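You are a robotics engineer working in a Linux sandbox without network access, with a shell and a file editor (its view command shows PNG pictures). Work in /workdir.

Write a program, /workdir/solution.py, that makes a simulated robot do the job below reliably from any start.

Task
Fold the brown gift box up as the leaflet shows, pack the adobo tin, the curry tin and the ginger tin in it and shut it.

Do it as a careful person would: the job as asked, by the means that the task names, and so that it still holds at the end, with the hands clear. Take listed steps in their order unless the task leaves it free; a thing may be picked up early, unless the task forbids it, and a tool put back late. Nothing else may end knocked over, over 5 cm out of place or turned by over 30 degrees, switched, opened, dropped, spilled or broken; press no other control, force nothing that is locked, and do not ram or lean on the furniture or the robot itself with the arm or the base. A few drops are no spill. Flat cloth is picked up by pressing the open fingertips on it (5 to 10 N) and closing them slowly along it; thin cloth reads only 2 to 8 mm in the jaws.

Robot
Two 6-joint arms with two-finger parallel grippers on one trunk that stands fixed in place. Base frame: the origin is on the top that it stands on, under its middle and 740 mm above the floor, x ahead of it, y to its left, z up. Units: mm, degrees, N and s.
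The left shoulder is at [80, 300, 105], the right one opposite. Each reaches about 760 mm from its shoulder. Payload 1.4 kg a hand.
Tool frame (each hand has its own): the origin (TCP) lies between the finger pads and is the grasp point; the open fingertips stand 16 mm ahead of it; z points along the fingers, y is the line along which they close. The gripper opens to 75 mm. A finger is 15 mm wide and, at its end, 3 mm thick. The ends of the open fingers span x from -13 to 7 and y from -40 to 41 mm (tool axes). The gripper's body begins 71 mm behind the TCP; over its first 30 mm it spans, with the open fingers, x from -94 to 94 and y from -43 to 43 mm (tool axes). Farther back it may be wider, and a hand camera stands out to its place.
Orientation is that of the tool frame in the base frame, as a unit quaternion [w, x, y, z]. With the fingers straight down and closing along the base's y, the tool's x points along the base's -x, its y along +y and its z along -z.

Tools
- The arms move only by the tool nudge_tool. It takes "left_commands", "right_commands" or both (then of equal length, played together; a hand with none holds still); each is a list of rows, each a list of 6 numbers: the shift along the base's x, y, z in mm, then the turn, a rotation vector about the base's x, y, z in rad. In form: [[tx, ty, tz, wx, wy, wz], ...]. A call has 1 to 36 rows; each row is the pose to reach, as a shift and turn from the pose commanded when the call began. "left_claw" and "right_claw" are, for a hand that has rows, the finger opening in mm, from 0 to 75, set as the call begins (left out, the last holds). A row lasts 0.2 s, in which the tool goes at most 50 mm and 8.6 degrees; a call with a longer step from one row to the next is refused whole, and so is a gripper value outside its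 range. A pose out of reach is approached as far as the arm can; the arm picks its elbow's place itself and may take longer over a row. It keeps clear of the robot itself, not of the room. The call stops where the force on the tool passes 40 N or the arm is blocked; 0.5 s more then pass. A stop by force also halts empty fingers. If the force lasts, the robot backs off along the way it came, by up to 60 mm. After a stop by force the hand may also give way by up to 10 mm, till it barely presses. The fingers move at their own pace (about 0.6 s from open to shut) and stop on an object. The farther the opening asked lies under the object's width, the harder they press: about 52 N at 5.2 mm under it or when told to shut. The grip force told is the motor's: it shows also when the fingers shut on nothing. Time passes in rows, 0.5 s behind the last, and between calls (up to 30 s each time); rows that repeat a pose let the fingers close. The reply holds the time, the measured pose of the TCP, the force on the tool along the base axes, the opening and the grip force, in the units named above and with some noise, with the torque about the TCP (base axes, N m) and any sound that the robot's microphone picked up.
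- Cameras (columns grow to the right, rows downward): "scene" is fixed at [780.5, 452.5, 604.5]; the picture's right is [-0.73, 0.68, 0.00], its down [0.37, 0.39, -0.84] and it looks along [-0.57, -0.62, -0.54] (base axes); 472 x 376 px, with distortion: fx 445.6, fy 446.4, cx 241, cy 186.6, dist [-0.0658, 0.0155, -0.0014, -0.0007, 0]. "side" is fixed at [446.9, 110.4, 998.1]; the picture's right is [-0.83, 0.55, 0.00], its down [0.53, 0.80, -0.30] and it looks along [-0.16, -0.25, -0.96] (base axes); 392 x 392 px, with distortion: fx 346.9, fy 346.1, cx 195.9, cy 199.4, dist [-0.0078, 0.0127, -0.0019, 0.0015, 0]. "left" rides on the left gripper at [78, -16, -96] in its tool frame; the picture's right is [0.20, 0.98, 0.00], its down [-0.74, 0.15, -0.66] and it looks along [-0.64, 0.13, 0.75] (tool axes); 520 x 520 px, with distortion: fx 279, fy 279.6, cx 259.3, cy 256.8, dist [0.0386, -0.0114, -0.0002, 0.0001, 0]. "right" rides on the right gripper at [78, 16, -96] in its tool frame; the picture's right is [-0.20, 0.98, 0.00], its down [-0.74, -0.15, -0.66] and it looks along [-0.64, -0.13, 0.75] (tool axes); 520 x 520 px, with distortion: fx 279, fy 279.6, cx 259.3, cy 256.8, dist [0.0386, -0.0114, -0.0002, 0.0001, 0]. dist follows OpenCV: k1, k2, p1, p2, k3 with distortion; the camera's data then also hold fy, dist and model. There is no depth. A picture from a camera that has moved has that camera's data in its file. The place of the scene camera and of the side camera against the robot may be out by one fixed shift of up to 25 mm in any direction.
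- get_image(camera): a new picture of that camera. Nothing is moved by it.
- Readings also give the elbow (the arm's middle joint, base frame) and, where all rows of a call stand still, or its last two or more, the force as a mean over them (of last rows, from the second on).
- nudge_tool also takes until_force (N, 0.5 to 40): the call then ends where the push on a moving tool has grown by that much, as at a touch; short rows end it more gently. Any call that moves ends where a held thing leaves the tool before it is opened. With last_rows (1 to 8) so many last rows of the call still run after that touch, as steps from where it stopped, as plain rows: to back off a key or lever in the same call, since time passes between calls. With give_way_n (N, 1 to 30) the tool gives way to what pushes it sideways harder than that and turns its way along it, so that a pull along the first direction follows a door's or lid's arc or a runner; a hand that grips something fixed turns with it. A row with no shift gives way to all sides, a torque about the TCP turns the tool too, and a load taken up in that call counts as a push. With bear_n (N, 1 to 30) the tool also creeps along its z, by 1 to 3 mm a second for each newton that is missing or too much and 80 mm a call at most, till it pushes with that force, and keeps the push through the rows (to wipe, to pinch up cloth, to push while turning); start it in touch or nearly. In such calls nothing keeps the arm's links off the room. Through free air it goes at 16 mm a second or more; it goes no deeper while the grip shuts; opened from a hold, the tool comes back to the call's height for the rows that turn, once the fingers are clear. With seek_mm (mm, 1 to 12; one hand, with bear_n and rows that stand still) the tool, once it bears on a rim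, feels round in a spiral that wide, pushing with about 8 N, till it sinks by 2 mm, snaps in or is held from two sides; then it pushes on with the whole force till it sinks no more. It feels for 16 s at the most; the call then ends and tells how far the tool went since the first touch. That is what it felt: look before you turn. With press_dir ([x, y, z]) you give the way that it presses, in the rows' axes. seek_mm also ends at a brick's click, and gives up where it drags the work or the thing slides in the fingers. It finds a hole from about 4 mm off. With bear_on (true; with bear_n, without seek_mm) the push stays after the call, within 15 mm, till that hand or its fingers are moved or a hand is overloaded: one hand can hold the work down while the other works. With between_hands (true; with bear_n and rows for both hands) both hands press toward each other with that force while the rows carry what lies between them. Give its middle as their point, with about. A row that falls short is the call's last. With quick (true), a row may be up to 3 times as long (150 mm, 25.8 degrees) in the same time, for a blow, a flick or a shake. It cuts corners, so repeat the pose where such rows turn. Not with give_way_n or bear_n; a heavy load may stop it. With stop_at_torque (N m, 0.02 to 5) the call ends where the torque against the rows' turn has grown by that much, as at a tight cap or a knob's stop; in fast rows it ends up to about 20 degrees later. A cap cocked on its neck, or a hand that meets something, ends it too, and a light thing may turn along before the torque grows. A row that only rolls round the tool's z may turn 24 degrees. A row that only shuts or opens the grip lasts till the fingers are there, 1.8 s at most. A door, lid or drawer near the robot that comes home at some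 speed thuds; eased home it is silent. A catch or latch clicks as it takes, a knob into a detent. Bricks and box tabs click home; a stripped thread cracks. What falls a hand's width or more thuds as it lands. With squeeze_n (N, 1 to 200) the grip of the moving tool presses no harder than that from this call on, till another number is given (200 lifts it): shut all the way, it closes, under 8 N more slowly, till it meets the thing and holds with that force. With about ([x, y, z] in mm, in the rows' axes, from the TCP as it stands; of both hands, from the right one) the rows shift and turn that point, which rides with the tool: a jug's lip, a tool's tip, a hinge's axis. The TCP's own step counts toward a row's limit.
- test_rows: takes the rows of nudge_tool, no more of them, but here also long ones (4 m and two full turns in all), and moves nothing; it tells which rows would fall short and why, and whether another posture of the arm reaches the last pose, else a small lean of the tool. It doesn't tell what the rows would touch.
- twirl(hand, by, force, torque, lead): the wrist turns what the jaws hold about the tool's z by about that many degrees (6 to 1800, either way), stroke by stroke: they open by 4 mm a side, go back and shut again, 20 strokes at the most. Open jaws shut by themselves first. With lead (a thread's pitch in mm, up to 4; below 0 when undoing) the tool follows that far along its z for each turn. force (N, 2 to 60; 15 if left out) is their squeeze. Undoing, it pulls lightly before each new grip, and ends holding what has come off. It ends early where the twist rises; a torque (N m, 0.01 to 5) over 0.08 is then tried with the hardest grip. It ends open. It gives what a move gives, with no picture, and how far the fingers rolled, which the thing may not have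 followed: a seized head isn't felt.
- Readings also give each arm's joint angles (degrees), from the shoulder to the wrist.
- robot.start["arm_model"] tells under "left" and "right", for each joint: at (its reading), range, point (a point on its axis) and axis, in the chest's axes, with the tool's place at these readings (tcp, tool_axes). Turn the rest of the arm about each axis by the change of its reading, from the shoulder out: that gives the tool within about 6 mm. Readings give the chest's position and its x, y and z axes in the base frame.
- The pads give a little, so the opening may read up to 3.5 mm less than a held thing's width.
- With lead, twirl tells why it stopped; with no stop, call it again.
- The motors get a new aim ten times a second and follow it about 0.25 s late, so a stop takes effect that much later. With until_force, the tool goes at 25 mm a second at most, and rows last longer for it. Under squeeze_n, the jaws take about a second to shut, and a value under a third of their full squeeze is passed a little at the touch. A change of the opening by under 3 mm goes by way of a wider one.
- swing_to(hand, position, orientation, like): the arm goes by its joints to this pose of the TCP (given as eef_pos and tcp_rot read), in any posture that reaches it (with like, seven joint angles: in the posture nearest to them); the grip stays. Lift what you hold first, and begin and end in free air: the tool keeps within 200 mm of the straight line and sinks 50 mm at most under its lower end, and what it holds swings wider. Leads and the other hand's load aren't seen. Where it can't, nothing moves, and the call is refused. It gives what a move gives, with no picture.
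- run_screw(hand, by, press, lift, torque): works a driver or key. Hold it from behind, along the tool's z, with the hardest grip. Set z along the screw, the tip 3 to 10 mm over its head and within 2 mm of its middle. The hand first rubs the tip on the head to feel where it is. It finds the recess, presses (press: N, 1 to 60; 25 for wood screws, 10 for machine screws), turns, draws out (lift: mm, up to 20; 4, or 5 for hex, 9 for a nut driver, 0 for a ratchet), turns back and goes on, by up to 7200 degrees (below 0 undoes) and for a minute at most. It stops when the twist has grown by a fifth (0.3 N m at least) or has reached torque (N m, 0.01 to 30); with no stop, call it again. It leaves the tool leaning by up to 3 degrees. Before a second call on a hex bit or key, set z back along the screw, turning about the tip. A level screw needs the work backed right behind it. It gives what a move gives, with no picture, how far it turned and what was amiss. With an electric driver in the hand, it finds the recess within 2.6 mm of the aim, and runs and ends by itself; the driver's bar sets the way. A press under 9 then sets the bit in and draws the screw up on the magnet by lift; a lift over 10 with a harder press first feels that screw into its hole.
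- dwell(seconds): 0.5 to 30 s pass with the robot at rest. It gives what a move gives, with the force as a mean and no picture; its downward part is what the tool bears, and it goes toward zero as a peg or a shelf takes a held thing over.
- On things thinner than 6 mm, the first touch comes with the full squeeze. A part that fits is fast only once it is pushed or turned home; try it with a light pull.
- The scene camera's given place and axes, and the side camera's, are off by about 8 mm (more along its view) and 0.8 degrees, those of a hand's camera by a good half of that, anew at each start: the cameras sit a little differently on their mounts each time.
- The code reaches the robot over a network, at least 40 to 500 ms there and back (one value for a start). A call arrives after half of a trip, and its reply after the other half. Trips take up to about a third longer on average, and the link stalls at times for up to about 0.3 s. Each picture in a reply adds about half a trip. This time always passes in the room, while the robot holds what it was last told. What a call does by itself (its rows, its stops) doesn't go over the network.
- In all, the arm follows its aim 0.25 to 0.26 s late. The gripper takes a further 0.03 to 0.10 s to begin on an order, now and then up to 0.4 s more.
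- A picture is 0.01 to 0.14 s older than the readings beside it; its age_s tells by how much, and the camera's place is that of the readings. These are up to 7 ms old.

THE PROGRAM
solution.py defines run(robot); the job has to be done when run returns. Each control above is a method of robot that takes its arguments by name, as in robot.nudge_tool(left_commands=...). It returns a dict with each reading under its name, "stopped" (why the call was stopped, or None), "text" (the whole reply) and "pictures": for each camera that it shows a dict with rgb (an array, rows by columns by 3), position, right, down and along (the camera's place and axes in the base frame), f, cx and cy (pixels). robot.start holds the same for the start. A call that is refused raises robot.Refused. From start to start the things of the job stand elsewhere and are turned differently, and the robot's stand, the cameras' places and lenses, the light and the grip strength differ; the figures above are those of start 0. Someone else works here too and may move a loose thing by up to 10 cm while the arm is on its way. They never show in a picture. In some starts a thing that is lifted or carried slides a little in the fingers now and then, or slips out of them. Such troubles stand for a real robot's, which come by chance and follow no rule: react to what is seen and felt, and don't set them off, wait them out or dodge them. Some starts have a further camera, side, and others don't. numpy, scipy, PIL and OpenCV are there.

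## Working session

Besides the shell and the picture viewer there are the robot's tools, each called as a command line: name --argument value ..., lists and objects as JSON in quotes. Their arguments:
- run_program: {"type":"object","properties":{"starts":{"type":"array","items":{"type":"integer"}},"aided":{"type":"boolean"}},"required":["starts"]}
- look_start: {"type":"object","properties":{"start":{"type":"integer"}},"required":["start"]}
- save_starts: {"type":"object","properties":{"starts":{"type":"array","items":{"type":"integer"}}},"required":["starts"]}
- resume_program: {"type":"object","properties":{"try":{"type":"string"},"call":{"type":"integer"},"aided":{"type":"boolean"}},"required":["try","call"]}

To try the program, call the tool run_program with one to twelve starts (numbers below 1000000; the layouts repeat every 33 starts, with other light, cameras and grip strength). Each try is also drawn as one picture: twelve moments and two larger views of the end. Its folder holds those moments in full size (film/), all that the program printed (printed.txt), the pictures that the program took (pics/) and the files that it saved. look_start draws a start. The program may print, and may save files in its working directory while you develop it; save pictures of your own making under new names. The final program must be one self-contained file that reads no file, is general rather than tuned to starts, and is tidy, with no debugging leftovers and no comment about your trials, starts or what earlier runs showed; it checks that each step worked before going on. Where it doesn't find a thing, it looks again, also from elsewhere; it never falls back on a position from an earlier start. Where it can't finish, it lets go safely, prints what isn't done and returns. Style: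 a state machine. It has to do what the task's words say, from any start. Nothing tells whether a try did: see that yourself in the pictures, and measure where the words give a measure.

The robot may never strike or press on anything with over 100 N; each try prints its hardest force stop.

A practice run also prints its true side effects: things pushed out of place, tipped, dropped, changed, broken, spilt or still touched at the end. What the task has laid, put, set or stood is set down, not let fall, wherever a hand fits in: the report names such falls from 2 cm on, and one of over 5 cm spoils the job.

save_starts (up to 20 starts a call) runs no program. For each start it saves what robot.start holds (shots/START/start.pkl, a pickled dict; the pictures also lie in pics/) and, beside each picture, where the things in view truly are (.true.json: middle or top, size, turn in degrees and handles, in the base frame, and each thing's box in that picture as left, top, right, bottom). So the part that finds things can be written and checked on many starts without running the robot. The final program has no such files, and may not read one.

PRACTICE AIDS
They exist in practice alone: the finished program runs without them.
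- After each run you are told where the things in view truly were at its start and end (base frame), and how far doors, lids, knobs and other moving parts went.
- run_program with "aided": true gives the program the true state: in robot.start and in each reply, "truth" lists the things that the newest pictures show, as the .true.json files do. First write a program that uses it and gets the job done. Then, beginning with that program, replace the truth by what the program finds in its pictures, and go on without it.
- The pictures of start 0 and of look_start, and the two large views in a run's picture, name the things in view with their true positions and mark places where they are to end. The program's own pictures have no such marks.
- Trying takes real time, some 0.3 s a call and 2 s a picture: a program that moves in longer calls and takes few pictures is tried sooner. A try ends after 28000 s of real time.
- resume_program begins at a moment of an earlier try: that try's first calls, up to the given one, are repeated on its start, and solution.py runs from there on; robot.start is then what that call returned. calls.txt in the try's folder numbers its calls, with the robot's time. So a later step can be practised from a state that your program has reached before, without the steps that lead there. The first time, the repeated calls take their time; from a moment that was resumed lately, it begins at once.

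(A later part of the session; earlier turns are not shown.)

View /workdir/tmp/a.png

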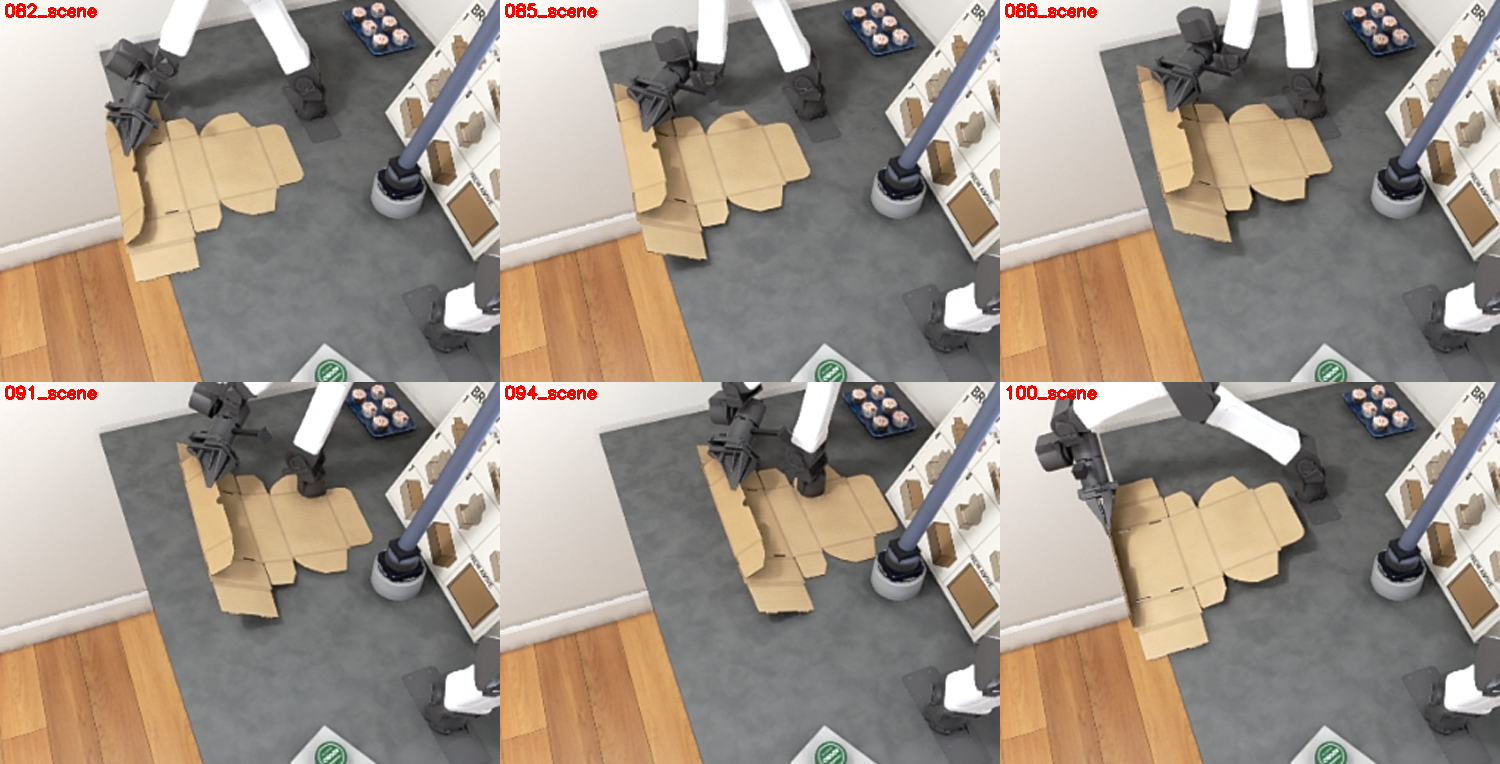

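```bash
cd /workdir; ls dev tmp runs | head -120
```

```text
dev:
arm.py
base.py
cam.py
e1.py
e10.py
e11.py
e12.py
e13.py
e14.py
e2.py
e3.py
e4.py
e5.py
e6.py
e7.py
e8.py
e9.py
kin.py
mk.sh
mont.py
out.sh
p1.py
p2.py
rs.sh
xlib.py

runs:
003_start0
004_start24
005_start24
006_start24
007_start24
008_start24
009_start24
010_start24
011_start24
012_start24
013_start24
014_start24
015_start24
016_start24
017_start24
018_start24
019_start24
020_start24
021_start24
022_start24
023_start24
024_start24
025_start24
026_start24
027_start24
028_start24
029_start24
030_start24
031_start24

tmp:
a.png
an1.py
an2.py
an3.py
b.png
fit0.pkl
fit0.py
fit1.pkl
fit1.py
fit2.py
lay.py
m_scene0.png
m_scene1.png
m_side0.png
m_side1.png
off.py
reach.py
stiff.py
up.py
```

```bash
cd /workdir; cat dev/xlib.py; cat dev/p2.py; cat dev/arm.py; cat dev/kin.py
```

```text
import pickle
np.set_printoptions(suppress=True, precision=1, linewidth=200)
HANDS = ("left", "right")
TIP = np.array([0, 0, 16.])
KP = np.array([80, 80, 80, 10, 10, 10.])
FOOT = {"left": np.array([60, 300, 0.]), "right": np.array([60, -300, 0.])}
def radial(h, p): return unit((p - FOOT[h]) * [1, 1, 0])
BAND = np.array([0.35, 1.05, 0.85, 0.75, 0.7, 0.75])
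CAL = {'right': [1.47, -0.12, 1.0, 2.63, 3.02, -1.03, 18.63, 2.54, -1.07, -0.46, -0.63, 0.93, 0.42, -2.54, 0.0], 'left': [-0.44, 0.39, 0.34, 1.38, 0.18, 0.33, 6.51, -1.42, -1.58, 0.35, -0.65, -0.71, 0.08, -1.63, -0.0]}


def blend(a, b, t):
    return a[0] + (b[0] - a[0]) * t, Rotation.from_rotvec(rotvec(b[1] @ a[1].T) * t).as_matrix() @ a[1]


def six(f):
    return np.r_[f, np.zeros(6 - len(f))]


class Unreachable(Exception):
    pass


class X:
    def __init__(self, robot, state=None, model=None):
        self.robot = robot
        self.now = robot.start
        self.model = model or robot.start["arm_model"]
        self.arm = {h: Arm(self.model[h], np.array([0, 0, 105.])) for h in HANDS}
        for h in HANDS:
            self.arm[h].error = np.array(CAL[h])
        self.truth, self.log, self.n = {}, [], 0
        self.take(robot.start)
        self.sent = {h: self.q(h) for h in HANDS}
        self.goal = {h: self.q(h) for h in HANDS}
        self.lead = {h: np.zeros(6) for h in HANDS}
        self.push = {h: np.zeros(3) for h in HANDS}
        if state:
            self.sent, self.goal, self.lead, self.push = ({h: np.array(v) for h, v in d.items()} for d in state[:4])
            self.n = state[4]
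            self.truth = state[5] if len(state) > 5 else {}

    def take(self, reply):
        if "left_eef_pos" in reply:
            self.now = reply
        for t in reply.get("truth", []) or []:
            self.truth[t["name"].replace("brown gift box ", "")] = t
        return reply

    def q(self, h):
        return np.array(self.now[h + "_joint angles"], float)[Arm.JOINTS]

    def pose(self, h):
        return self.arm[h].true(self.q(h))

    def aim(self, h):
        return self.arm[h].true(self.goal[h])

    def force(self, h):
        return np.array(self.now[h + "_wrist_force"], float)

    def send(self, cmds, claws=None, **kw):
        n = max(len(c) for c in cmds.values())
        cmds = {h: np.array([self.sent[h]] + (list(c) + [c[-1]] * n)[:n]) for h, c in cmds.items()}
        parts = np.ones(n)
        for h, c in cmds.items():
            p, r = self.arm[h].read(c)
            parts = np.maximum(parts, np.ceil(np.maximum(np.linalg.norm(np.diff(p, axis=0), axis=1) / 46, Rotation.from_matrix(r[1:] @ r[:-1].transpose(0, 2, 1)).magnitude() / 0.14)))
        cmds = {h: [c[i] + (c[i + 1] - c[i]) * (j + 1) / parts[i] for i in range(n) for j in range(int(parts[i]))] for h, c in cmds.items()}
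        n = int(parts.sum())
        for i in range(0, n, 36):
            args, ends = dict(kw), {}
            for h, c in cmds.items():
                c = np.array((list(c) + [c[-1]] * n)[i:min(n, i + 36)])
                p0, r0 = self.arm[h].read(self.sent[h])
                p, r = self.arm[h].read(c)
                args[h + "_commands"] = np.c_[p - p0, Rotation.from_matrix(r @ r0.T).as_rotvec()].tolist()
                ends[h] = c[-1]
                if claws and h in claws and i == 0:
                    args[h + "_claw"] = claws[h]
            reply = self.take(self.robot.nudge_tool(**args))
            self.sent.update(ends)
            extra = [l for l in reply["text"].split("\n") if any(w in l for w in ("short", "sound", "click", "thud", "heard", "micro"))]
            if extra: print("   !!", self.n + 1, [e[-110:] for e in extra])
            if reply["stopped"]:
                print("STOPPED", self.n + 1, reply["stopped"])
                for h in cmds:
                    self.sent[h] = self.goal[h] = self.q(h); self.lead[h] = np.zeros(6); self.push[h] = np.zeros(3)
            self.note("nudge", reply)
            if reply["stopped"] and "until_force" not in kw:
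                self.pic("side", "scene"); print(self.state()); raise Unreachable("stopped")
            if reply["stopped"]:
                break
        return reply

    def relax(self, h, force=None):
        q = self.q(h)
        self.goal[h], self.push[h], self.lead[h] = q, six(force if force is not None else [0, 0, 0]), np.zeros(6)
        q = q + self.bend(h, q, self.push[h])
        self.send({h: [self.sent[h] + (q - self.sent[h]) * t for t in (0.34, 0.67, 1)]})

    def dwell(self, seconds):
        self.note("dwell", self.take(self.robot.dwell(seconds=seconds)))

    def note(self, kind, reply):
        self.n += 1
        self.log.append({"kind": kind, "n": self.n, "state": [{h: v.tolist() for h, v in d.items()} for d in (self.sent, self.goal, self.lead, self.push)] + [self.n, dict(self.truth)],
                         "reply": {k: v for k, v in reply.items() if k != "pictures"}})

    def bend(self, h, q, force):
        if not np.any(force):
            return np.zeros(6)
        p, r = self.arm[h].true(q + np.vstack([np.zeros(6), np.eye(6) * 0.01]))
        tip = p + r @ TIP
        jac = np.c_[(tip[1:] - tip[0]) / 1000, Rotation.from_matrix(r[1:] @ r[0].T).as_rotvec()] / math.radians(0.01)
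        return np.degrees(jac @ six(force) / KP)

    def playq(self, paths, claws=None, hold=2, comp=3, **kw):
        cmds = {}
        for h, qs in paths.items():
            lead, last, out = self.lead[h], self.goal[h] + self.bend(h, self.goal[h], self.push[h]), []
            for q in qs:
                self.goal[h], self.push[h] = q[:6], (q[6:] if len(q) > 6 else self.push[h])
                q = self.goal[h] + self.bend(h, self.goal[h], self.push[h])
                lead = np.clip(lead + comp * (q - last), np.minimum(-BAND, lead), np.maximum(BAND, lead))
                last = q
                out.append(q + lead)
            cmds[h] = out + out[-1:] * hold
            self.lead[h] = lead
        return self.send(cmds, claws, **kw)

    def ik(self, h, pose):
        q, room = self.arm[h].solve(np.array(pose[0], float), pose[1])
        if room < 3:
            raise Unreachable(f"{h} {pose[0]} z={pose[1][:, 2]} q={q} room={room:.1f}")
        return q

    def route(self, h, poses, mm=25, deg=5):
        out, a, fa = [], self.aim(h), six(self.push[h])
        for b in poses:
            fb = six(b[2]) if len(b) > 2 else np.zeros(6)
            b = (np.array(b[0], float), b[1])
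            n = max(1, math.ceil(np.linalg.norm(b[0] - a[0]) / mm), math.ceil(np.degrees(np.linalg.norm(rotvec(b[1] @ a[1].T))) / deg), math.ceil(np.linalg.norm((fb - fa)[:3]) / 3))
            out += [np.r_[self.ik(h, blend(a, b, (i + 1) / n)), fa + (fb - fa) * (i + 1) / n] for i in range(n)]
            a, fa = b, fb
        return out

    def jroute(self, h, qb):
        qa, n = self.goal[h], 1
        while True:
            qs = qa + (qb - qa) * np.linspace(0, 1, n + 1)[:, None]
            p, r = self.arm[h].true(qs)
            if np.linalg.norm(np.diff(p, axis=0), axis=1).max() < 30 and Rotation.from_matrix(r[1:] @ r[:-1].transpose(0, 2, 1)).magnitude().max() < 0.085:
                return list(qs[1:])
            n += 1 + n // 4

    def go(self, h, *poses, mm=25, deg=5, claw=None, **kw):
        return self.playq({h: self.route(h, poses, mm, deg)}, None if claw is None else {h: claw}, **kw)

    def fly(self, h, pose, claw=None):
        return self.playq({h: self.jroute(h, self.ik(h, pose))}, None if claw is None else {h: claw})

    def both(self, left, right, mm=25, deg=5, claws=None, **kw):
        return self.playq({"left": self.route("left", left, mm, deg), "right": self.route("right", right, mm, deg)}, claws, **kw)

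    def by(self, h, d, **kw):
        p, r = self.aim(h)
        return self.go(h, (p + np.array(d, float), r), **kw)

    def claw(self, h, gap, rows=4, **kw):
        return self.playq({h: [self.goal[h]] * rows}, {h: gap}, **kw)

    def settle(self, h, times=1):
        for _ in range(times):
            q = self.q(h); e = self.goal[h] - q; lead = self.sent[h] - q
            cmd = np.where(abs(e) < 0.12, self.sent[h], np.where(e * lead > 0.5 * BAND * abs(e), self.sent[h] + e, self.goal[h] + np.sign(e) * BAND * 0.9))
            self.lead[h] = cmd - self.goal[h]
            self.send({h: [cmd] * 3})

    def pic(self, *cams):
        for cam in cams:
            reply = self.take(self.robot.get_image(camera=cam))
            self.note("pic " + cam, reply)
        return View(reply["pictures"][cam])

    def save(self):
        pickle.dump({"log": self.log, "model": self.model, "start": {k: v for k, v in self.robot.start.items() if k != "pictures"}}, open("log.pkl", "wb"))

    def show(self, tag, h, tip=(0, 0, 16)):
        p, r = self.pose(h); a, ar = self.aim(h); c, B = self.box()
        p, a = p + r @ tip, a + ar @ tip
        print(f"{self.n} {tag} {h[0]} tip={B.T @ (p - c)} err={B.T @ (p - a)} rot={np.degrees(B.T @ rotvec(r @ ar.T)).round()} gap={self.now[h + '_finger_gap']:.0f}", self.state())

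    def state(self):
        b = self.truth["brown gift box"]
        short = lambda k: "".join(w[0] for w in k.split())
        return f"box {b['centre'][0]:.0f},{b['centre'][1]:.0f},{b['centre'][2]:.0f} y{b['yaw']:.0f} t{b['tilt']} " + " ".join(f"{short(k)}={t['now']:.0f}" for k, t in sorted(self.truth.items()) if "now" in t and abs(t["now"]) > 0.5)

    def box(self):
        b = self.truth["brown gift box"]
        yaw = math.radians(b["yaw"])
        f = np.array([math.sin(yaw), -math.cos(yaw), 0])
        return np.array([*b["centre"][:2], 0.0]), np.column_stack([f, np.cross(UP, f), UP])

    def P(self, f, u, z):
        c, B = self.box()
        return c + B @ [f, u, z]


def run(robot):
    x = X(robot, *RESUME) if "RESUME" in globals() else X(robot)
    try:
        main(x)
    except Unreachable as e:
        print("UNREACHABLE", e)
    finally:
        x.save()


def hold(x, h, f, u, lean=0.4, force=15, toward=None):
    p = x.P(f, u, 3); rad = radial(h, p); R = tool_axes(-UP + lean * (rad if toward is None else toward), -rad); p = p - R @ TIP
    x.fly(h, (p + UP * 90, R), claw=0); x.go(h, (p + UP * 12, R)); x.go(h, (p, R), (p, R, -UP * force), mm=6)

cosd = lambda a: math.cos(math.radians(a)); sind = lambda a: math.sin(math.radians(a))
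def at(p, R, F=(0, 0, 0), tip=TIP, M=(0, 0, 0)):
    F = np.array(F, float)
    return p - R @ tip, R, np.r_[F, np.cross(R @ (np.array(tip) - TIP), F) / 1000 + M]
def S(x, tag, h, cams=("side",)): x.pic(*cams); x.show(tag, h)

def drag(x, h, loc, to, yaw, N=5, mu=0.7):
    c, B = x.box(); f, u = B[:, 0], B[:, 1]
    R = tool_axes(-UP, -u); p = x.P(*loc, 4)
    turn = rot(UP, yaw - x.truth["brown gift box"]["yaw"]); p2 = np.r_[to, 0] + turn @ (p - c); d = unit(p2 - p)
    x.fly(h, at(p + UP * 40, R)[:2], claw=75); x.go(h, at(p + UP * 8, R)); x.go(h, at(p, R, -UP * N), mm=6); S(x, "pressed", h)
    x.go(h, at(p + 10 * d, R, (d * mu - UP) * N), at(p2, turn @ R, (d * mu - UP) * N), mm=15); S(x, "dragged", h)
    x.go(h, at(p2, turn @ R), at(p2 + UP * 40, turn @ R)); S(x, "up", h)

def span(x, h, U, t0, t1, a=6, sq=8, N=12, side=-1, pics=(), gap=66, release=True):
    c, B = x.box(); f, u = B[:, 0], B[:, 1]
    def T(t, z, n, gap=75):
        R = tool_axes(-UP * cosd(t) + f * sind(t), side * u)
        s = -np.sign(R[:, 1] @ f)
        return at(c + B @ [64 - a, U, z], R, -UP * n, (0, s * (gap / 2), 16))
    x.fly(h, T(5, 65, 0)[:2], claw=75); x.go(h, T(0, 14, 0)); x.go(h, T(t0, 5, 0), T(t0, 4, N), mm=5)
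    S(x, "press", h, ("side",) + pics)
    x.go(h, T(t0, 4, N, gap), claw=0, squeeze_n=sq, hold=1)
    x.go(h, T((t0 + t1) / 2, 4, N, gap), deg=7, hold=1); S(x, "half", h, ("side",) + pics)
    x.go(h, T(t1, 4, N, gap), deg=7); S(x, "tilted", h, ("side",) + pics)
    if release:
        x.go(h, T(t1, 4, N, 75), claw=75)
        x.go(h, T(t1, 4, 0), T(10, 70, 0), deg=7); S(x, "off", h)

def frame(cx, cy, yaw):
    f = np.array([sind(yaw), -cosd(yaw), 0]); return np.array([cx, cy, 0.]), np.column_stack([f, np.cross(UP, f), UP])

def wallpose(c, B, U, sk, side, th=0, w=90, lift=0, F=(0, 0, 0), where=None, r=34):
    d = B @ [cosd(w), 0, sind(w)]
    p = c + B @ [-64 + 128 * cosd(th), U, 2 + 128 * sind(th) + lift] + r * d
    F = B @ np.array(F, float)
    M = np.zeros(3) if where is None else np.cross(c + B @ where - p, F) / 1000
    return at(p, tool_axes(-d * cosd(sk) + B[:, 1] * sind(sk), side * B[:, 1]), F, M=M)

def regrip(x, h, U, sk, side, r=34, fly=False):
    c, B = x.box(); a = x.truth["front wall"]["now"]; out = B[:, 0] * max(0, 64 * cosd(a) - 25)
    p, R, _ = wallpose(c, B, U, sk, side, r=r); low = UP * 64 * (sind(a) - 1)
    if fly: x.fly(h, (p + out - R[:, 2] * 55, R), claw=75)
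    else: x.go(h, (p + out - R[:, 2] * 55, R), claw=75)
    x.go(h, (p + out + low, R), mm=12)
    x.go(h, wallpose(c, B, U, sk, side, r=r, F=(0, 0, -3)), claw=0, squeeze_n=200, mm=6, hold=4)

def stand(x, h, c, B, U, sk, side, wait=30):
    def T(th, w, Mf, back=False):
        Mb = 5 * min(th, max(27, .47 * th)) if not back else 5 * max(0, th - 82)
        s = 55; N = max(Mb / s, 1 if back else 3)
        if th == 0: return wallpose(c, B, U, sk, side, th, w, F=(0, 0, -4), where=(64 - Mf / 4, U, 0))
        k = np.clip((128 * cosd(th) + s - Mf / N) / max(1, 128 * sind(th)), -0.5, 0.6)
        s = Mf / N + k * 128 * sind(th) - 128 * cosd(th)
        return wallpose(c, B, U, sk, side, th, w, F=(-k * N, 0, -N), where=(-64 - s, U, 0))
    for part in (((0, 120, 270), (0, 145, 340)), ((15, 160, 340), (30, 172, 330), (45, 175, 270)), ((60, 175, 200), (75, 175, 120)), ((90, 170, 20), (110, 160, -120)), ((130, 152, -135), (145, 150, -140))):
        x.go(h, *[T(*p) for p in part], mm=15); S(x, str(part[-1]), h, ("side", "scene"))
    x.dwell(wait); S(x, "held", h)
    x.go(h, *[T(th, w, 0, True) for th, w in ((130, 150), (110, 150), (90, 140), (60, 125), (30, 105), (10, 95))], wallpose(c, B, U, sk, side), mm=15); S(x, "down", h, ("side", "scene"))


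def turn_about(index, radians):
    """Rotations about a coordinate axis, one for each angle."""
    radians = np.asarray(radians, float)
    out = np.zeros(radians.shape + (3, 3))
    a, b = (index + 1) % 3, (index + 2) % 3
    out[..., index, index] = 1
    out[..., a, a] = out[..., b, b] = np.cos(radians)
    out[..., b, a] = np.sin(radians)
    out[..., a, b] = -out[..., b, a]
    return out


class Arm:
    """Closed-form kinematics of one arm, as it is read and, with the calibration, as it truly stands."""
    JOINTS = [0, 1, 3, 4, 5, 6]
    STRAIGHT = np.array([0, 0, 90, 0, 90, 0.0])
    TOOL = np.array([[0, 0, 1], [0, 1, 0], [-1, 0, 0.0]])

    def __init__(self, model, chest):
        at = np.array(model["at"], float)[self.JOINTS]
        self.limits = np.array(model["range"], float)[self.JOINTS]
        points = np.vstack([np.array(model["point"], float)[self.JOINTS], model["tcp"]]) + chest
        axes = np.array(model["axis"], float)[self.JOINTS]
        for i in range(6):
            step = rot(axes[i], self.STRAIGHT[i] - at[i])
            points[i:] = (points[i:] - points[i]) @ step.T + points[i]
            axes[i:] = axes[i:] @ step.T
        self.sign = np.sign(axes[range(6), [2, 1, 1, 1, 2, 0]])
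        self.foot = points[0] * [1, 1, 0]
        flat = (points - self.foot) * [1, 0, 1]
        wrist = np.array([flat[4, 0], 0, flat[5, 2]])
        self.shoulder = flat[1]
        self.links = np.array([flat[2] - flat[1], flat[3] - flat[2], wrist - flat[3], flat[6] - wrist])
        self.error = np.zeros(15)

    def chain(self, q, error=None):
        """The tool's place and axes, and the shoulder, elbow, forearm end and wrist, for joint readings q."""
        error = self.error if error is None else error
        a = np.radians((np.asarray(q, float) + error[:6] - self.STRAIGHT) * self.sign)
        frame = turn_about(0, math.radians(error[9])) @ turn_about(1, math.radians(error[10])) @ turn_about(2, a[..., 0])
        points = [self.foot + error[6:9] + frame @ self.shoulder]
        for i in range(3):
            frame = frame @ turn_about(1, a[..., i + 1])
            points.append(points[-1] + frame @ self.links[i])
        frame = frame @ turn_about(2, a[..., 4]) @ turn_about(0, a[..., 5])
        axes = frame @ self.TOOL
        return points[-1] + frame @ self.links[3] + axes @ error[11:14], axes, np.stack(points, -2)

    def true(self, q):
        return self.chain(q)[:2]

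    def read(self, q):
        return self.chain(q, np.zeros(15))[:2]

    def solve(self, place, axes, error=None):
        """Joint readings for a tool pose, and the room in degrees that they leave to the limits."""
        error = self.error if error is None else error
        lean = turn_about(0, math.radians(error[9])) @ turn_about(1, math.radians(error[10]))
        wrist = (place - axes @ (error[11:14] + self.TOOL.T @ self.links[3]) - self.foot - error[6:9]) @ lean
        yaw = np.arctan2(wrist[..., 1], wrist[..., 0])
        frame = turn_about(2, -yaw) @ lean.T @ axes @ self.TOOL.T
        side = np.arcsin(np.clip(frame[..., 1, 0], -1, 1))
        pitch = np.arctan2(-frame[..., 2, 0], frame[..., 0, 0])
        roll = np.arctan2(-frame[..., 1, 2], frame[..., 1, 1])
        pitch = np.where(pitch < -2, pitch + 2 * np.pi, pitch)
        upper, fore, last = self.links[:3, 0] + 1j * self.links[:3, 2]
        span = (np.hypot(wrist[..., 0], wrist[..., 1]) - self.shoulder[0] + 1j * (wrist[..., 2] - self.shoulder[2])
                - last * np.exp(-1j * pitch))
        cosine = (abs(span) ** 2 - abs(upper) ** 2 - abs(fore) ** 2) / (2 * abs(upper) * abs(fore))
        elbow = np.arccos(np.clip(cosine, -1, 1)) + np.angle(fore / upper)
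        lift = -np.angle(span / (upper + fore * np.exp(-1j * elbow)))
        a = np.stack([yaw, lift, elbow, pitch - lift - elbow, side, roll], -1)
        q = np.degrees(a) * self.sign + self.STRAIGHT - error[:6]
        room = np.minimum(q - self.limits[:, 0], self.limits[:, 1] - q).min(-1)
        return q, np.minimum(room, 200 * (0.97 - cosine))
import math
import numpy as np
from scipy.spatial.transform import Rotation

UP = np.array([0.0, 0.0, 1.0])


def unit(v):
    v = np.asarray(v, float)
    return v / np.linalg.norm(v)


def rot(axis, degrees):
    return Rotation.from_rotvec(unit(axis) * math.radians(degrees)).as_matrix()


def rotvec(matrix):
    return Rotation.from_matrix(matrix).as_rotvec()


def quat_matrix(q):
    return Rotation.from_quat([q[1], q[2], q[3], q[0]]).as_matrix()


def matrix_quat(matrix):
    x, y, z, w = Rotation.from_matrix(matrix).as_quat()
    return [float(w), float(x), float(y), float(z)]


def tool_axes(z, x):
    """The tool's orientation with its fingers along z and its camera side toward x."""
    z = unit(z)
    x = unit(np.asarray(x, float) - z * np.dot(x, z))
    return np.column_stack([x, np.cross(z, x), z])


class Chain:
    """One arm's kinematics, from the robot's own model."""
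    JOINTS = (0, 1, 3, 4, 5, 6)

    def __init__(self, model, chest):
        self.at = np.array([model["at"][i] for i in self.JOINTS], float)
        self.range = np.array([model["range"][i] for i in self.JOINTS], float)
        self.point = np.array([model["point"][i] for i in self.JOINTS], float) + chest
        self.axis = np.array([unit(model["axis"][i]) for i in self.JOINTS])
        self.tcp = np.array(model["tcp"], float) + chest
        self.tool = Rotation.from_matrix(np.array(model["tool_axes"], float).T).as_matrix()

    def forward(self, q):
        turn, shift = np.eye(3), np.zeros(3)
        points, axes = [], []
        for i in range(6):
            points.append(turn @ self.point[i] + shift)
            axes.append(turn @ self.axis[i])
            step = rot(axes[-1], q[i] - self.at[i])
            turn, shift = step @ turn, step @ (shift - points[-1]) + points[-1]
        return turn @ self.tcp + shift, turn @ self.tool, np.array(points), np.array(axes)

    def inverse(self, p, r, q=None):
        q = (self.at if q is None else np.array(q, float)).copy()
        for _ in range(60):
            fp, fr, points, axes = self.forward(q)
            error = np.r_[p - fp, 200 * rotvec(r @ fr.T)]
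            if np.linalg.norm(error) < 0.05:
                break
            jac = np.vstack([np.cross(axes, fp - points).T, 200 * axes.T])
            step = np.degrees(np.linalg.solve(jac.T @ jac + 20 * np.eye(6), jac.T @ error))
            q = np.clip(q + step * min(1, 20 / max(1e-9, abs(step).max())), *self.range.T)
        return q, float(np.linalg.norm(error))
```

View /workdir/start0/pics/000_scene.png

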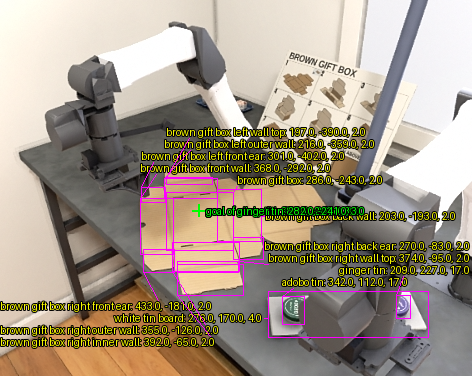

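```bash
cd /workdir; cat tmp/lay.py; cat dev/e14.py; cat dev/rs.sh dev/mk.sh dev/mont.py dev/base.py dev/cam.py; cat shots/0/pics/000_side.true.json | head -c 3500
```

```text
exec(open('dev/base.py').read())
tiles=[]
for s in range(33):
    st=shot(s); v=View(st['pictures']['side']); t=truth(s)
    # top view: x up, y left ; 5 mm/px
    xs=np.arange(620,-380,-5.); ys=np.arange(850,-750,-5.)
    G=np.stack(np.broadcast_arrays(xs[:,None],ys[None,:],0*xs[:,None]),-1)
    px=v.project(G).astype(np.float32)
    im=cv2.remap(v.rgb,px[...,0],px[...,1],cv2.INTER_LINEAR)
    to=lambda p:(int((850-p[1])/5),int((620-p[0])/5))
    for b in((60,300),(60,-300),(0,0)): cv2.circle(im,to(b),10,(255,0,0),1)
    cv2.putText(im,str(s),(3,14),0,.5,(255,255,0),1)
    tiles.append(im)
tiles+= [tiles[0]*0]*2
Image.fromarray(np.vstack([np.hstack(tiles[i:i+5]) for i in range(0,35,5)])).save('tmp/a.png')

def main(x):
    x.pic("side"); h = "right"; U = -10; sk = 40; side = 1
    x.by(h, [0, 0, 30])
    regrip(x, h, -35, sk, side, fly=True); S(x, "grip", h, ("side", h)); U = -35
    c, B = x.box(); c2, B2 = frame(445, -235, 90)
    x.go(h, wallpose(c, B, U, sk, side, lift=10), wallpose(c2, B2, U, sk, side, lift=10), wallpose(c2, B2, U, sk, side), mm=12); S(x, "moved", h)
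    stand(x, h, c2, B2, U, sk, side)
#!/bin/bash
# rs.sh RUN CALL files... : solution.py that resumes after that call
cd /workdir; r=$1; n=$2; shift 2; dev/mk.sh "$@"
python3 - $r $n <<'EOP'
import sys,glob,pickle
d=glob.glob(f'runs/{int(sys.argv[1]):03d}_*')[0]; L=pickle.load(open(d+'/log.pkl','rb')); n=int(sys.argv[2])
e=[e for e in L['log'] if e['n']==n][0]; assert 'pic' not in e['kind'],e['kind']
open('solution.py','a').write(f"\nRESUME = ({e['state']!r}, {L['model']!r})\n"); print(d,n,e['kind'])
EOP
#!/bin/bash
cd /workdir; cat dev/kin.py dev/cam.py dev/arm.py dev/xlib.py "$@" > solution.py; python3 -c "import ast;ast.parse(open('solution.py').read())"
import sys,glob,cv2,numpy as np,os
d=sys.argv[1]
if d=='last': d=sorted(glob.glob('/workdir/runs/*'))[-1]
elif not os.path.isdir(d): d=glob.glob(f'/workdir/runs/{int(d):03d}_*')[0]
cams=sys.argv[2].split(','); cols=int(sys.argv[3]); w=int(sys.argv[4])
lo,hi=(int(sys.argv[5]),int(sys.argv[6])) if len(sys.argv)>6 else (1,9999)
crop=list(map(int,sys.argv[7:11])) if len(sys.argv)>10 else None
fs=[f for f in sorted(glob.glob(d+'/pics/*.png')) if os.path.basename(f)[:-4].split('_')[1] in cams and lo<=int(os.path.basename(f).split('_')[0])<=hi]
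ims=[]
for f in fs:
    im=cv2.imread(f)
    if crop: im=im[crop[1]:crop[3],crop[0]:crop[2]]
    im=cv2.resize(im,(w,int(w*im.shape[0]/im.shape[1])),interpolation=cv2.INTER_CUBIC if w>im.shape[1] else cv2.INTER_AREA)
    cv2.putText(im,os.path.basename(f)[:-4],(4,16),0,.55,(0,0,255),2); ims.append(im)
h=max(i.shape[0] for i in ims)
ims=[np.pad(i,((0,h-i.shape[0]),(0,0),(0,0))) for i in ims]
while len(ims)%cols: ims.append(ims[0]*0)
cv2.imwrite('/workdir/tmp/a.png',np.vstack([np.hstack(ims[i:i+cols]) for i in range(0,len(ims),cols)]))
print(d,len(fs))
import sys,os,pickle,json,glob
exec(open('/workdir/dev/kin.py').read()); exec(open('/workdir/dev/cam.py').read())
np.set_printoptions(suppress=True,precision=1,linewidth=160)
def shot(s): return pickle.load(open(f'/workdir/shots/{s}/start.pkl','rb'))
def truth(s):
    th={}
    for f in glob.glob(f'/workdir/shots/{s}/pics/*.true.json'):
        for t in json.load(open(f))['things']: th[t['name']]=t
    return th
from PIL import Image
def runpic(run,name):
    d=glob.glob(f'/workdir/runs/{run:03d}_*')[0]
    p=json.load(open(f'{d}/pics/{name}.json')); p['rgb']=np.array(Image.open(f'{d}/pics/{name}.png').convert('RGB')); return p
def runpics(run,cam):
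    d=glob.glob(f'/workdir/runs/{run:03d}_*')[0]
    return sorted(os.path.basename(f)[:-4] for f in glob.glob(f'{d}/pics/*_{cam}.png'))
def runlog(run): return pickle.load(open(glob.glob(f'/workdir/runs/{run:03d}_*')[0]+'/log.pkl','rb'))
def boxframe(x,y,yaw):
    a=np.radians(yaw); f=np.array([np.sin(a),-np.cos(a),0]); return np.array([x,y,0.]),np.column_stack([f,np.cross(UP,f),UP])
import cv2


class View:
    """A picture with its camera model."""

    def __init__(self, picture):
        self.rgb = np.ascontiguousarray(picture["rgb"])
        self.place = np.array(picture["position"], float)
        axes = np.column_stack([picture["right"], picture["down"], picture["along"]])
        self.axes = Rotation.from_matrix(axes).as_matrix()
        self.matrix = np.array([[picture["f"], 0, picture["cx"]],
                                [0, picture.get("fy", picture["f"]), picture["cy"]], [0, 0, 1.0]])
        self.dist = np.array(picture.get("dist", np.zeros(5)), float)

    def project(self, points):
        local = (np.asarray(points, float) - self.place) @ self.axes
        depth = np.maximum(local[..., 2], 1.0)
        x, y = local[..., 0] / depth, local[..., 1] / depth
        r2 = np.minimum(x * x + y * y, 2.5)
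        k1, k2, p1, p2, k3 = self.dist
        gain = 1 + r2 * (k1 + r2 * (k2 + r2 * k3))
        xd = x * gain + 2 * p1 * x * y + p2 * (r2 + 2 * x * x)
        yd = y * gain + 2 * p2 * x * y + p1 * (r2 + 2 * y * y)
        return np.stack([self.matrix[0, 0] * xd + self.matrix[0, 2], self.matrix[1, 1] * yd + self.matrix[1, 2]], -1)

    def rays(self, pixels):
        flat = cv2.undistortPoints(np.asarray(pixels, float).reshape(-1, 1, 2), self.matrix, self.dist)[:, 0]
        return np.column_stack([flat, np.ones(len(flat))]) @ self.axes.T

    def on_plane(self, pixels, z):
        rays = self.rays(pixels)
        return self.place + rays * ((z - self.place[2]) / rays[:, 2])[:, None]
{"time_s": 0.0, "things": [{"name": "brown gift box", "centre": [286.0, -243.0, 2.0], "size": [206.0, 128.0, 3.0], "yaw": 59.0, "tilt": 0, "foot_top_z": [0.0, 3.0], "box": [161, 144, 204, 208]}, {"name": "adobo tin", "centre": [342.0, 112.0, 17.0], "size": [51.0, 51.0, 18.0], "yaw": 40.0, "tilt": 0, "foot_top_z": [8.0, 26.0], "box": [224, 273, 243, 293]}, {"name": "brown gift box inside", "top": [282.0, -241.0, 3.0], "size": [162.0, 101.0], "yaw": 59.0}, {"name": "curry tin", "centre": [276.0, 170.0, 17.0], "size": [51.0, 51.0, 18.0], "yaw": 49.0, "tilt": 0, "foot_top_z": [8.0, 26.0], "box": [255, 278, 274, 297]}, {"name": "ginger tin", "centre": [209.0, 227.0, 17.0], "size": [51.0, 51.0, 18.0], "yaw": 58.0, "tilt": 0, "foot_top_z": [8.0, 26.0], "box": [286, 282, 307, 301]}, {"name": "brown gift box front wall", "centre": [368.0, -292.0, 2.0], "moves": "turns", "axis": [-0.51, -0.86, 0.0], "pivot": [341.0, -276.0, 2.0], "now": 0.0, "shut_open": [90.0, 0.0], "box": [140, 147, 161, 208]}, {"name": "brown gift box right front ear", "centre": [433.0, -181.0, 2.0], "handles": [[442.0, -159.0, 2.0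]], "moves": "turns", "axis": [0.86, -0.51, 0.0], "pivot": [420.0, -207.0, 2.0], "now": -0.0, "shut_open": [90.0, 0.0], "box": [141, 208, 161, 227]}, {"name": "brown gift box left front ear", "centre": [301.0, -402.0, 2.0], "handles": [[286.0, -420.0, 2.0]], "moves": "turns", "axis": [-0.86, 0.51, 0.0], "pivot": [318.0, -378.0, 2.0], "now": -0.0, "shut_open": [90.0, 0.0], "box": [142, 131, 160, 148]}, {"name": "white tin board", "centre": [276.0, 170.0, 4.0], "size": [90.0, 270.0, 8.0], "yaw": 49.0, "tilt": 0, "foot_top_z": [0.0, 8.0], "box": [214, 266, 312, 310]}, {"name": "brown gift box right outer wall", "centre": [355.0, -126.0, 2.0], "moves": "turns", "axis": [0.86, -0.51, 0.0], "pivot": [339.0, -154.0, 2.0], "now": 0.0, "shut_open": [90.0, 0.0], "box": [161, 207, 206, 230]}, {"name": "brown gift box left outer wall", "centre": [216.0, -359.0, 2.0], "moves": "turns", "axis": [-0.86, 0.51, 0.0], "pivot": [233.0, -331.0, 2.0], "now": 0.0, "shut_open": [90.0, 0.0], "box": [160, 126, 201, 146]}, {"name": "brown gift box right wall top", "centre": [374.0, -95.0, 2.0], "moves": "turns", "axis": [0.86, -0.51, 0.0], "pivot": [372.0, -98.0, 2.0], "now": 0.0, "shut_open": [90.0, 0.0], "box": [163, 227, 204, 231]}, {"name": "brown gift box back wall", "centre": [203.0, -193.0, 2.0], "moves": "turns", "axis": [0.51, 0.86, 0.0], "pivot": [231.0, -210.0, 2.0], "now": -0.0, "shut_open": [90.0, 0.0], "box": [201, 144, 225, 206]}, {"name": "brown gift box left wall top", "centre": [197.0, -390.0, 2.0], "moves": "turns", "axis": [-0.86, 0.51, 0.0], "pivot": [199.0, -387.0, 2.0], "now": 0.0, "shut_open": [90.0, 0.0], "box": [161, 125, 198, 128]}, {"name": "brown gift box right inner wall", "centre": [392.0, -65.0, 2.0], "handles": [[404.0, -44.0, 2.0]], "moves": "turns", "axis": [0.86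, -0.51, 0.0], "pivot": [376.0, -92.0, 2.0], "now": 0.0, "shut_open": [90.0, 0.0], "box": [163, 230, 204, 253]}, {"name": "brown gift box right back ear", "centre": [270.0, -83.0, 2.0], "handles": [[285.0, -65.0, 2.0]], "moves": "turns", "axis": [0.86, -0.51, 0.0], "pivot": [253.0, -107.0, 2.0], "now": 0.0, "shut_open": [90.0, 0.0], "box": [205, 204, 225, 225]}]}
```

```bash
cd /workdir; python3 tmp/lay.py; ls -la tmp/*.png
```

```text
-rw-r--r-- 1 agent agent 2373649 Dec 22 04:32 tmp/a.png
-rw-r--r-- 1 agent agent 1370594 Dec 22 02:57 tmp/b.png
-rw-r--r-- 1 agent agent 4544526 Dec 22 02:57 tmp/m_scene0.png
-rw-r--r-- 1 agent agent 4357554 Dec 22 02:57 tmp/m_scene1.png
-rw-r--r-- 1 agent agent 3930633 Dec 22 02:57 tmp/m_side0.png
-rw-r--r-- 1 agent agent 3862536 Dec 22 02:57 tmp/m_side1.png
```

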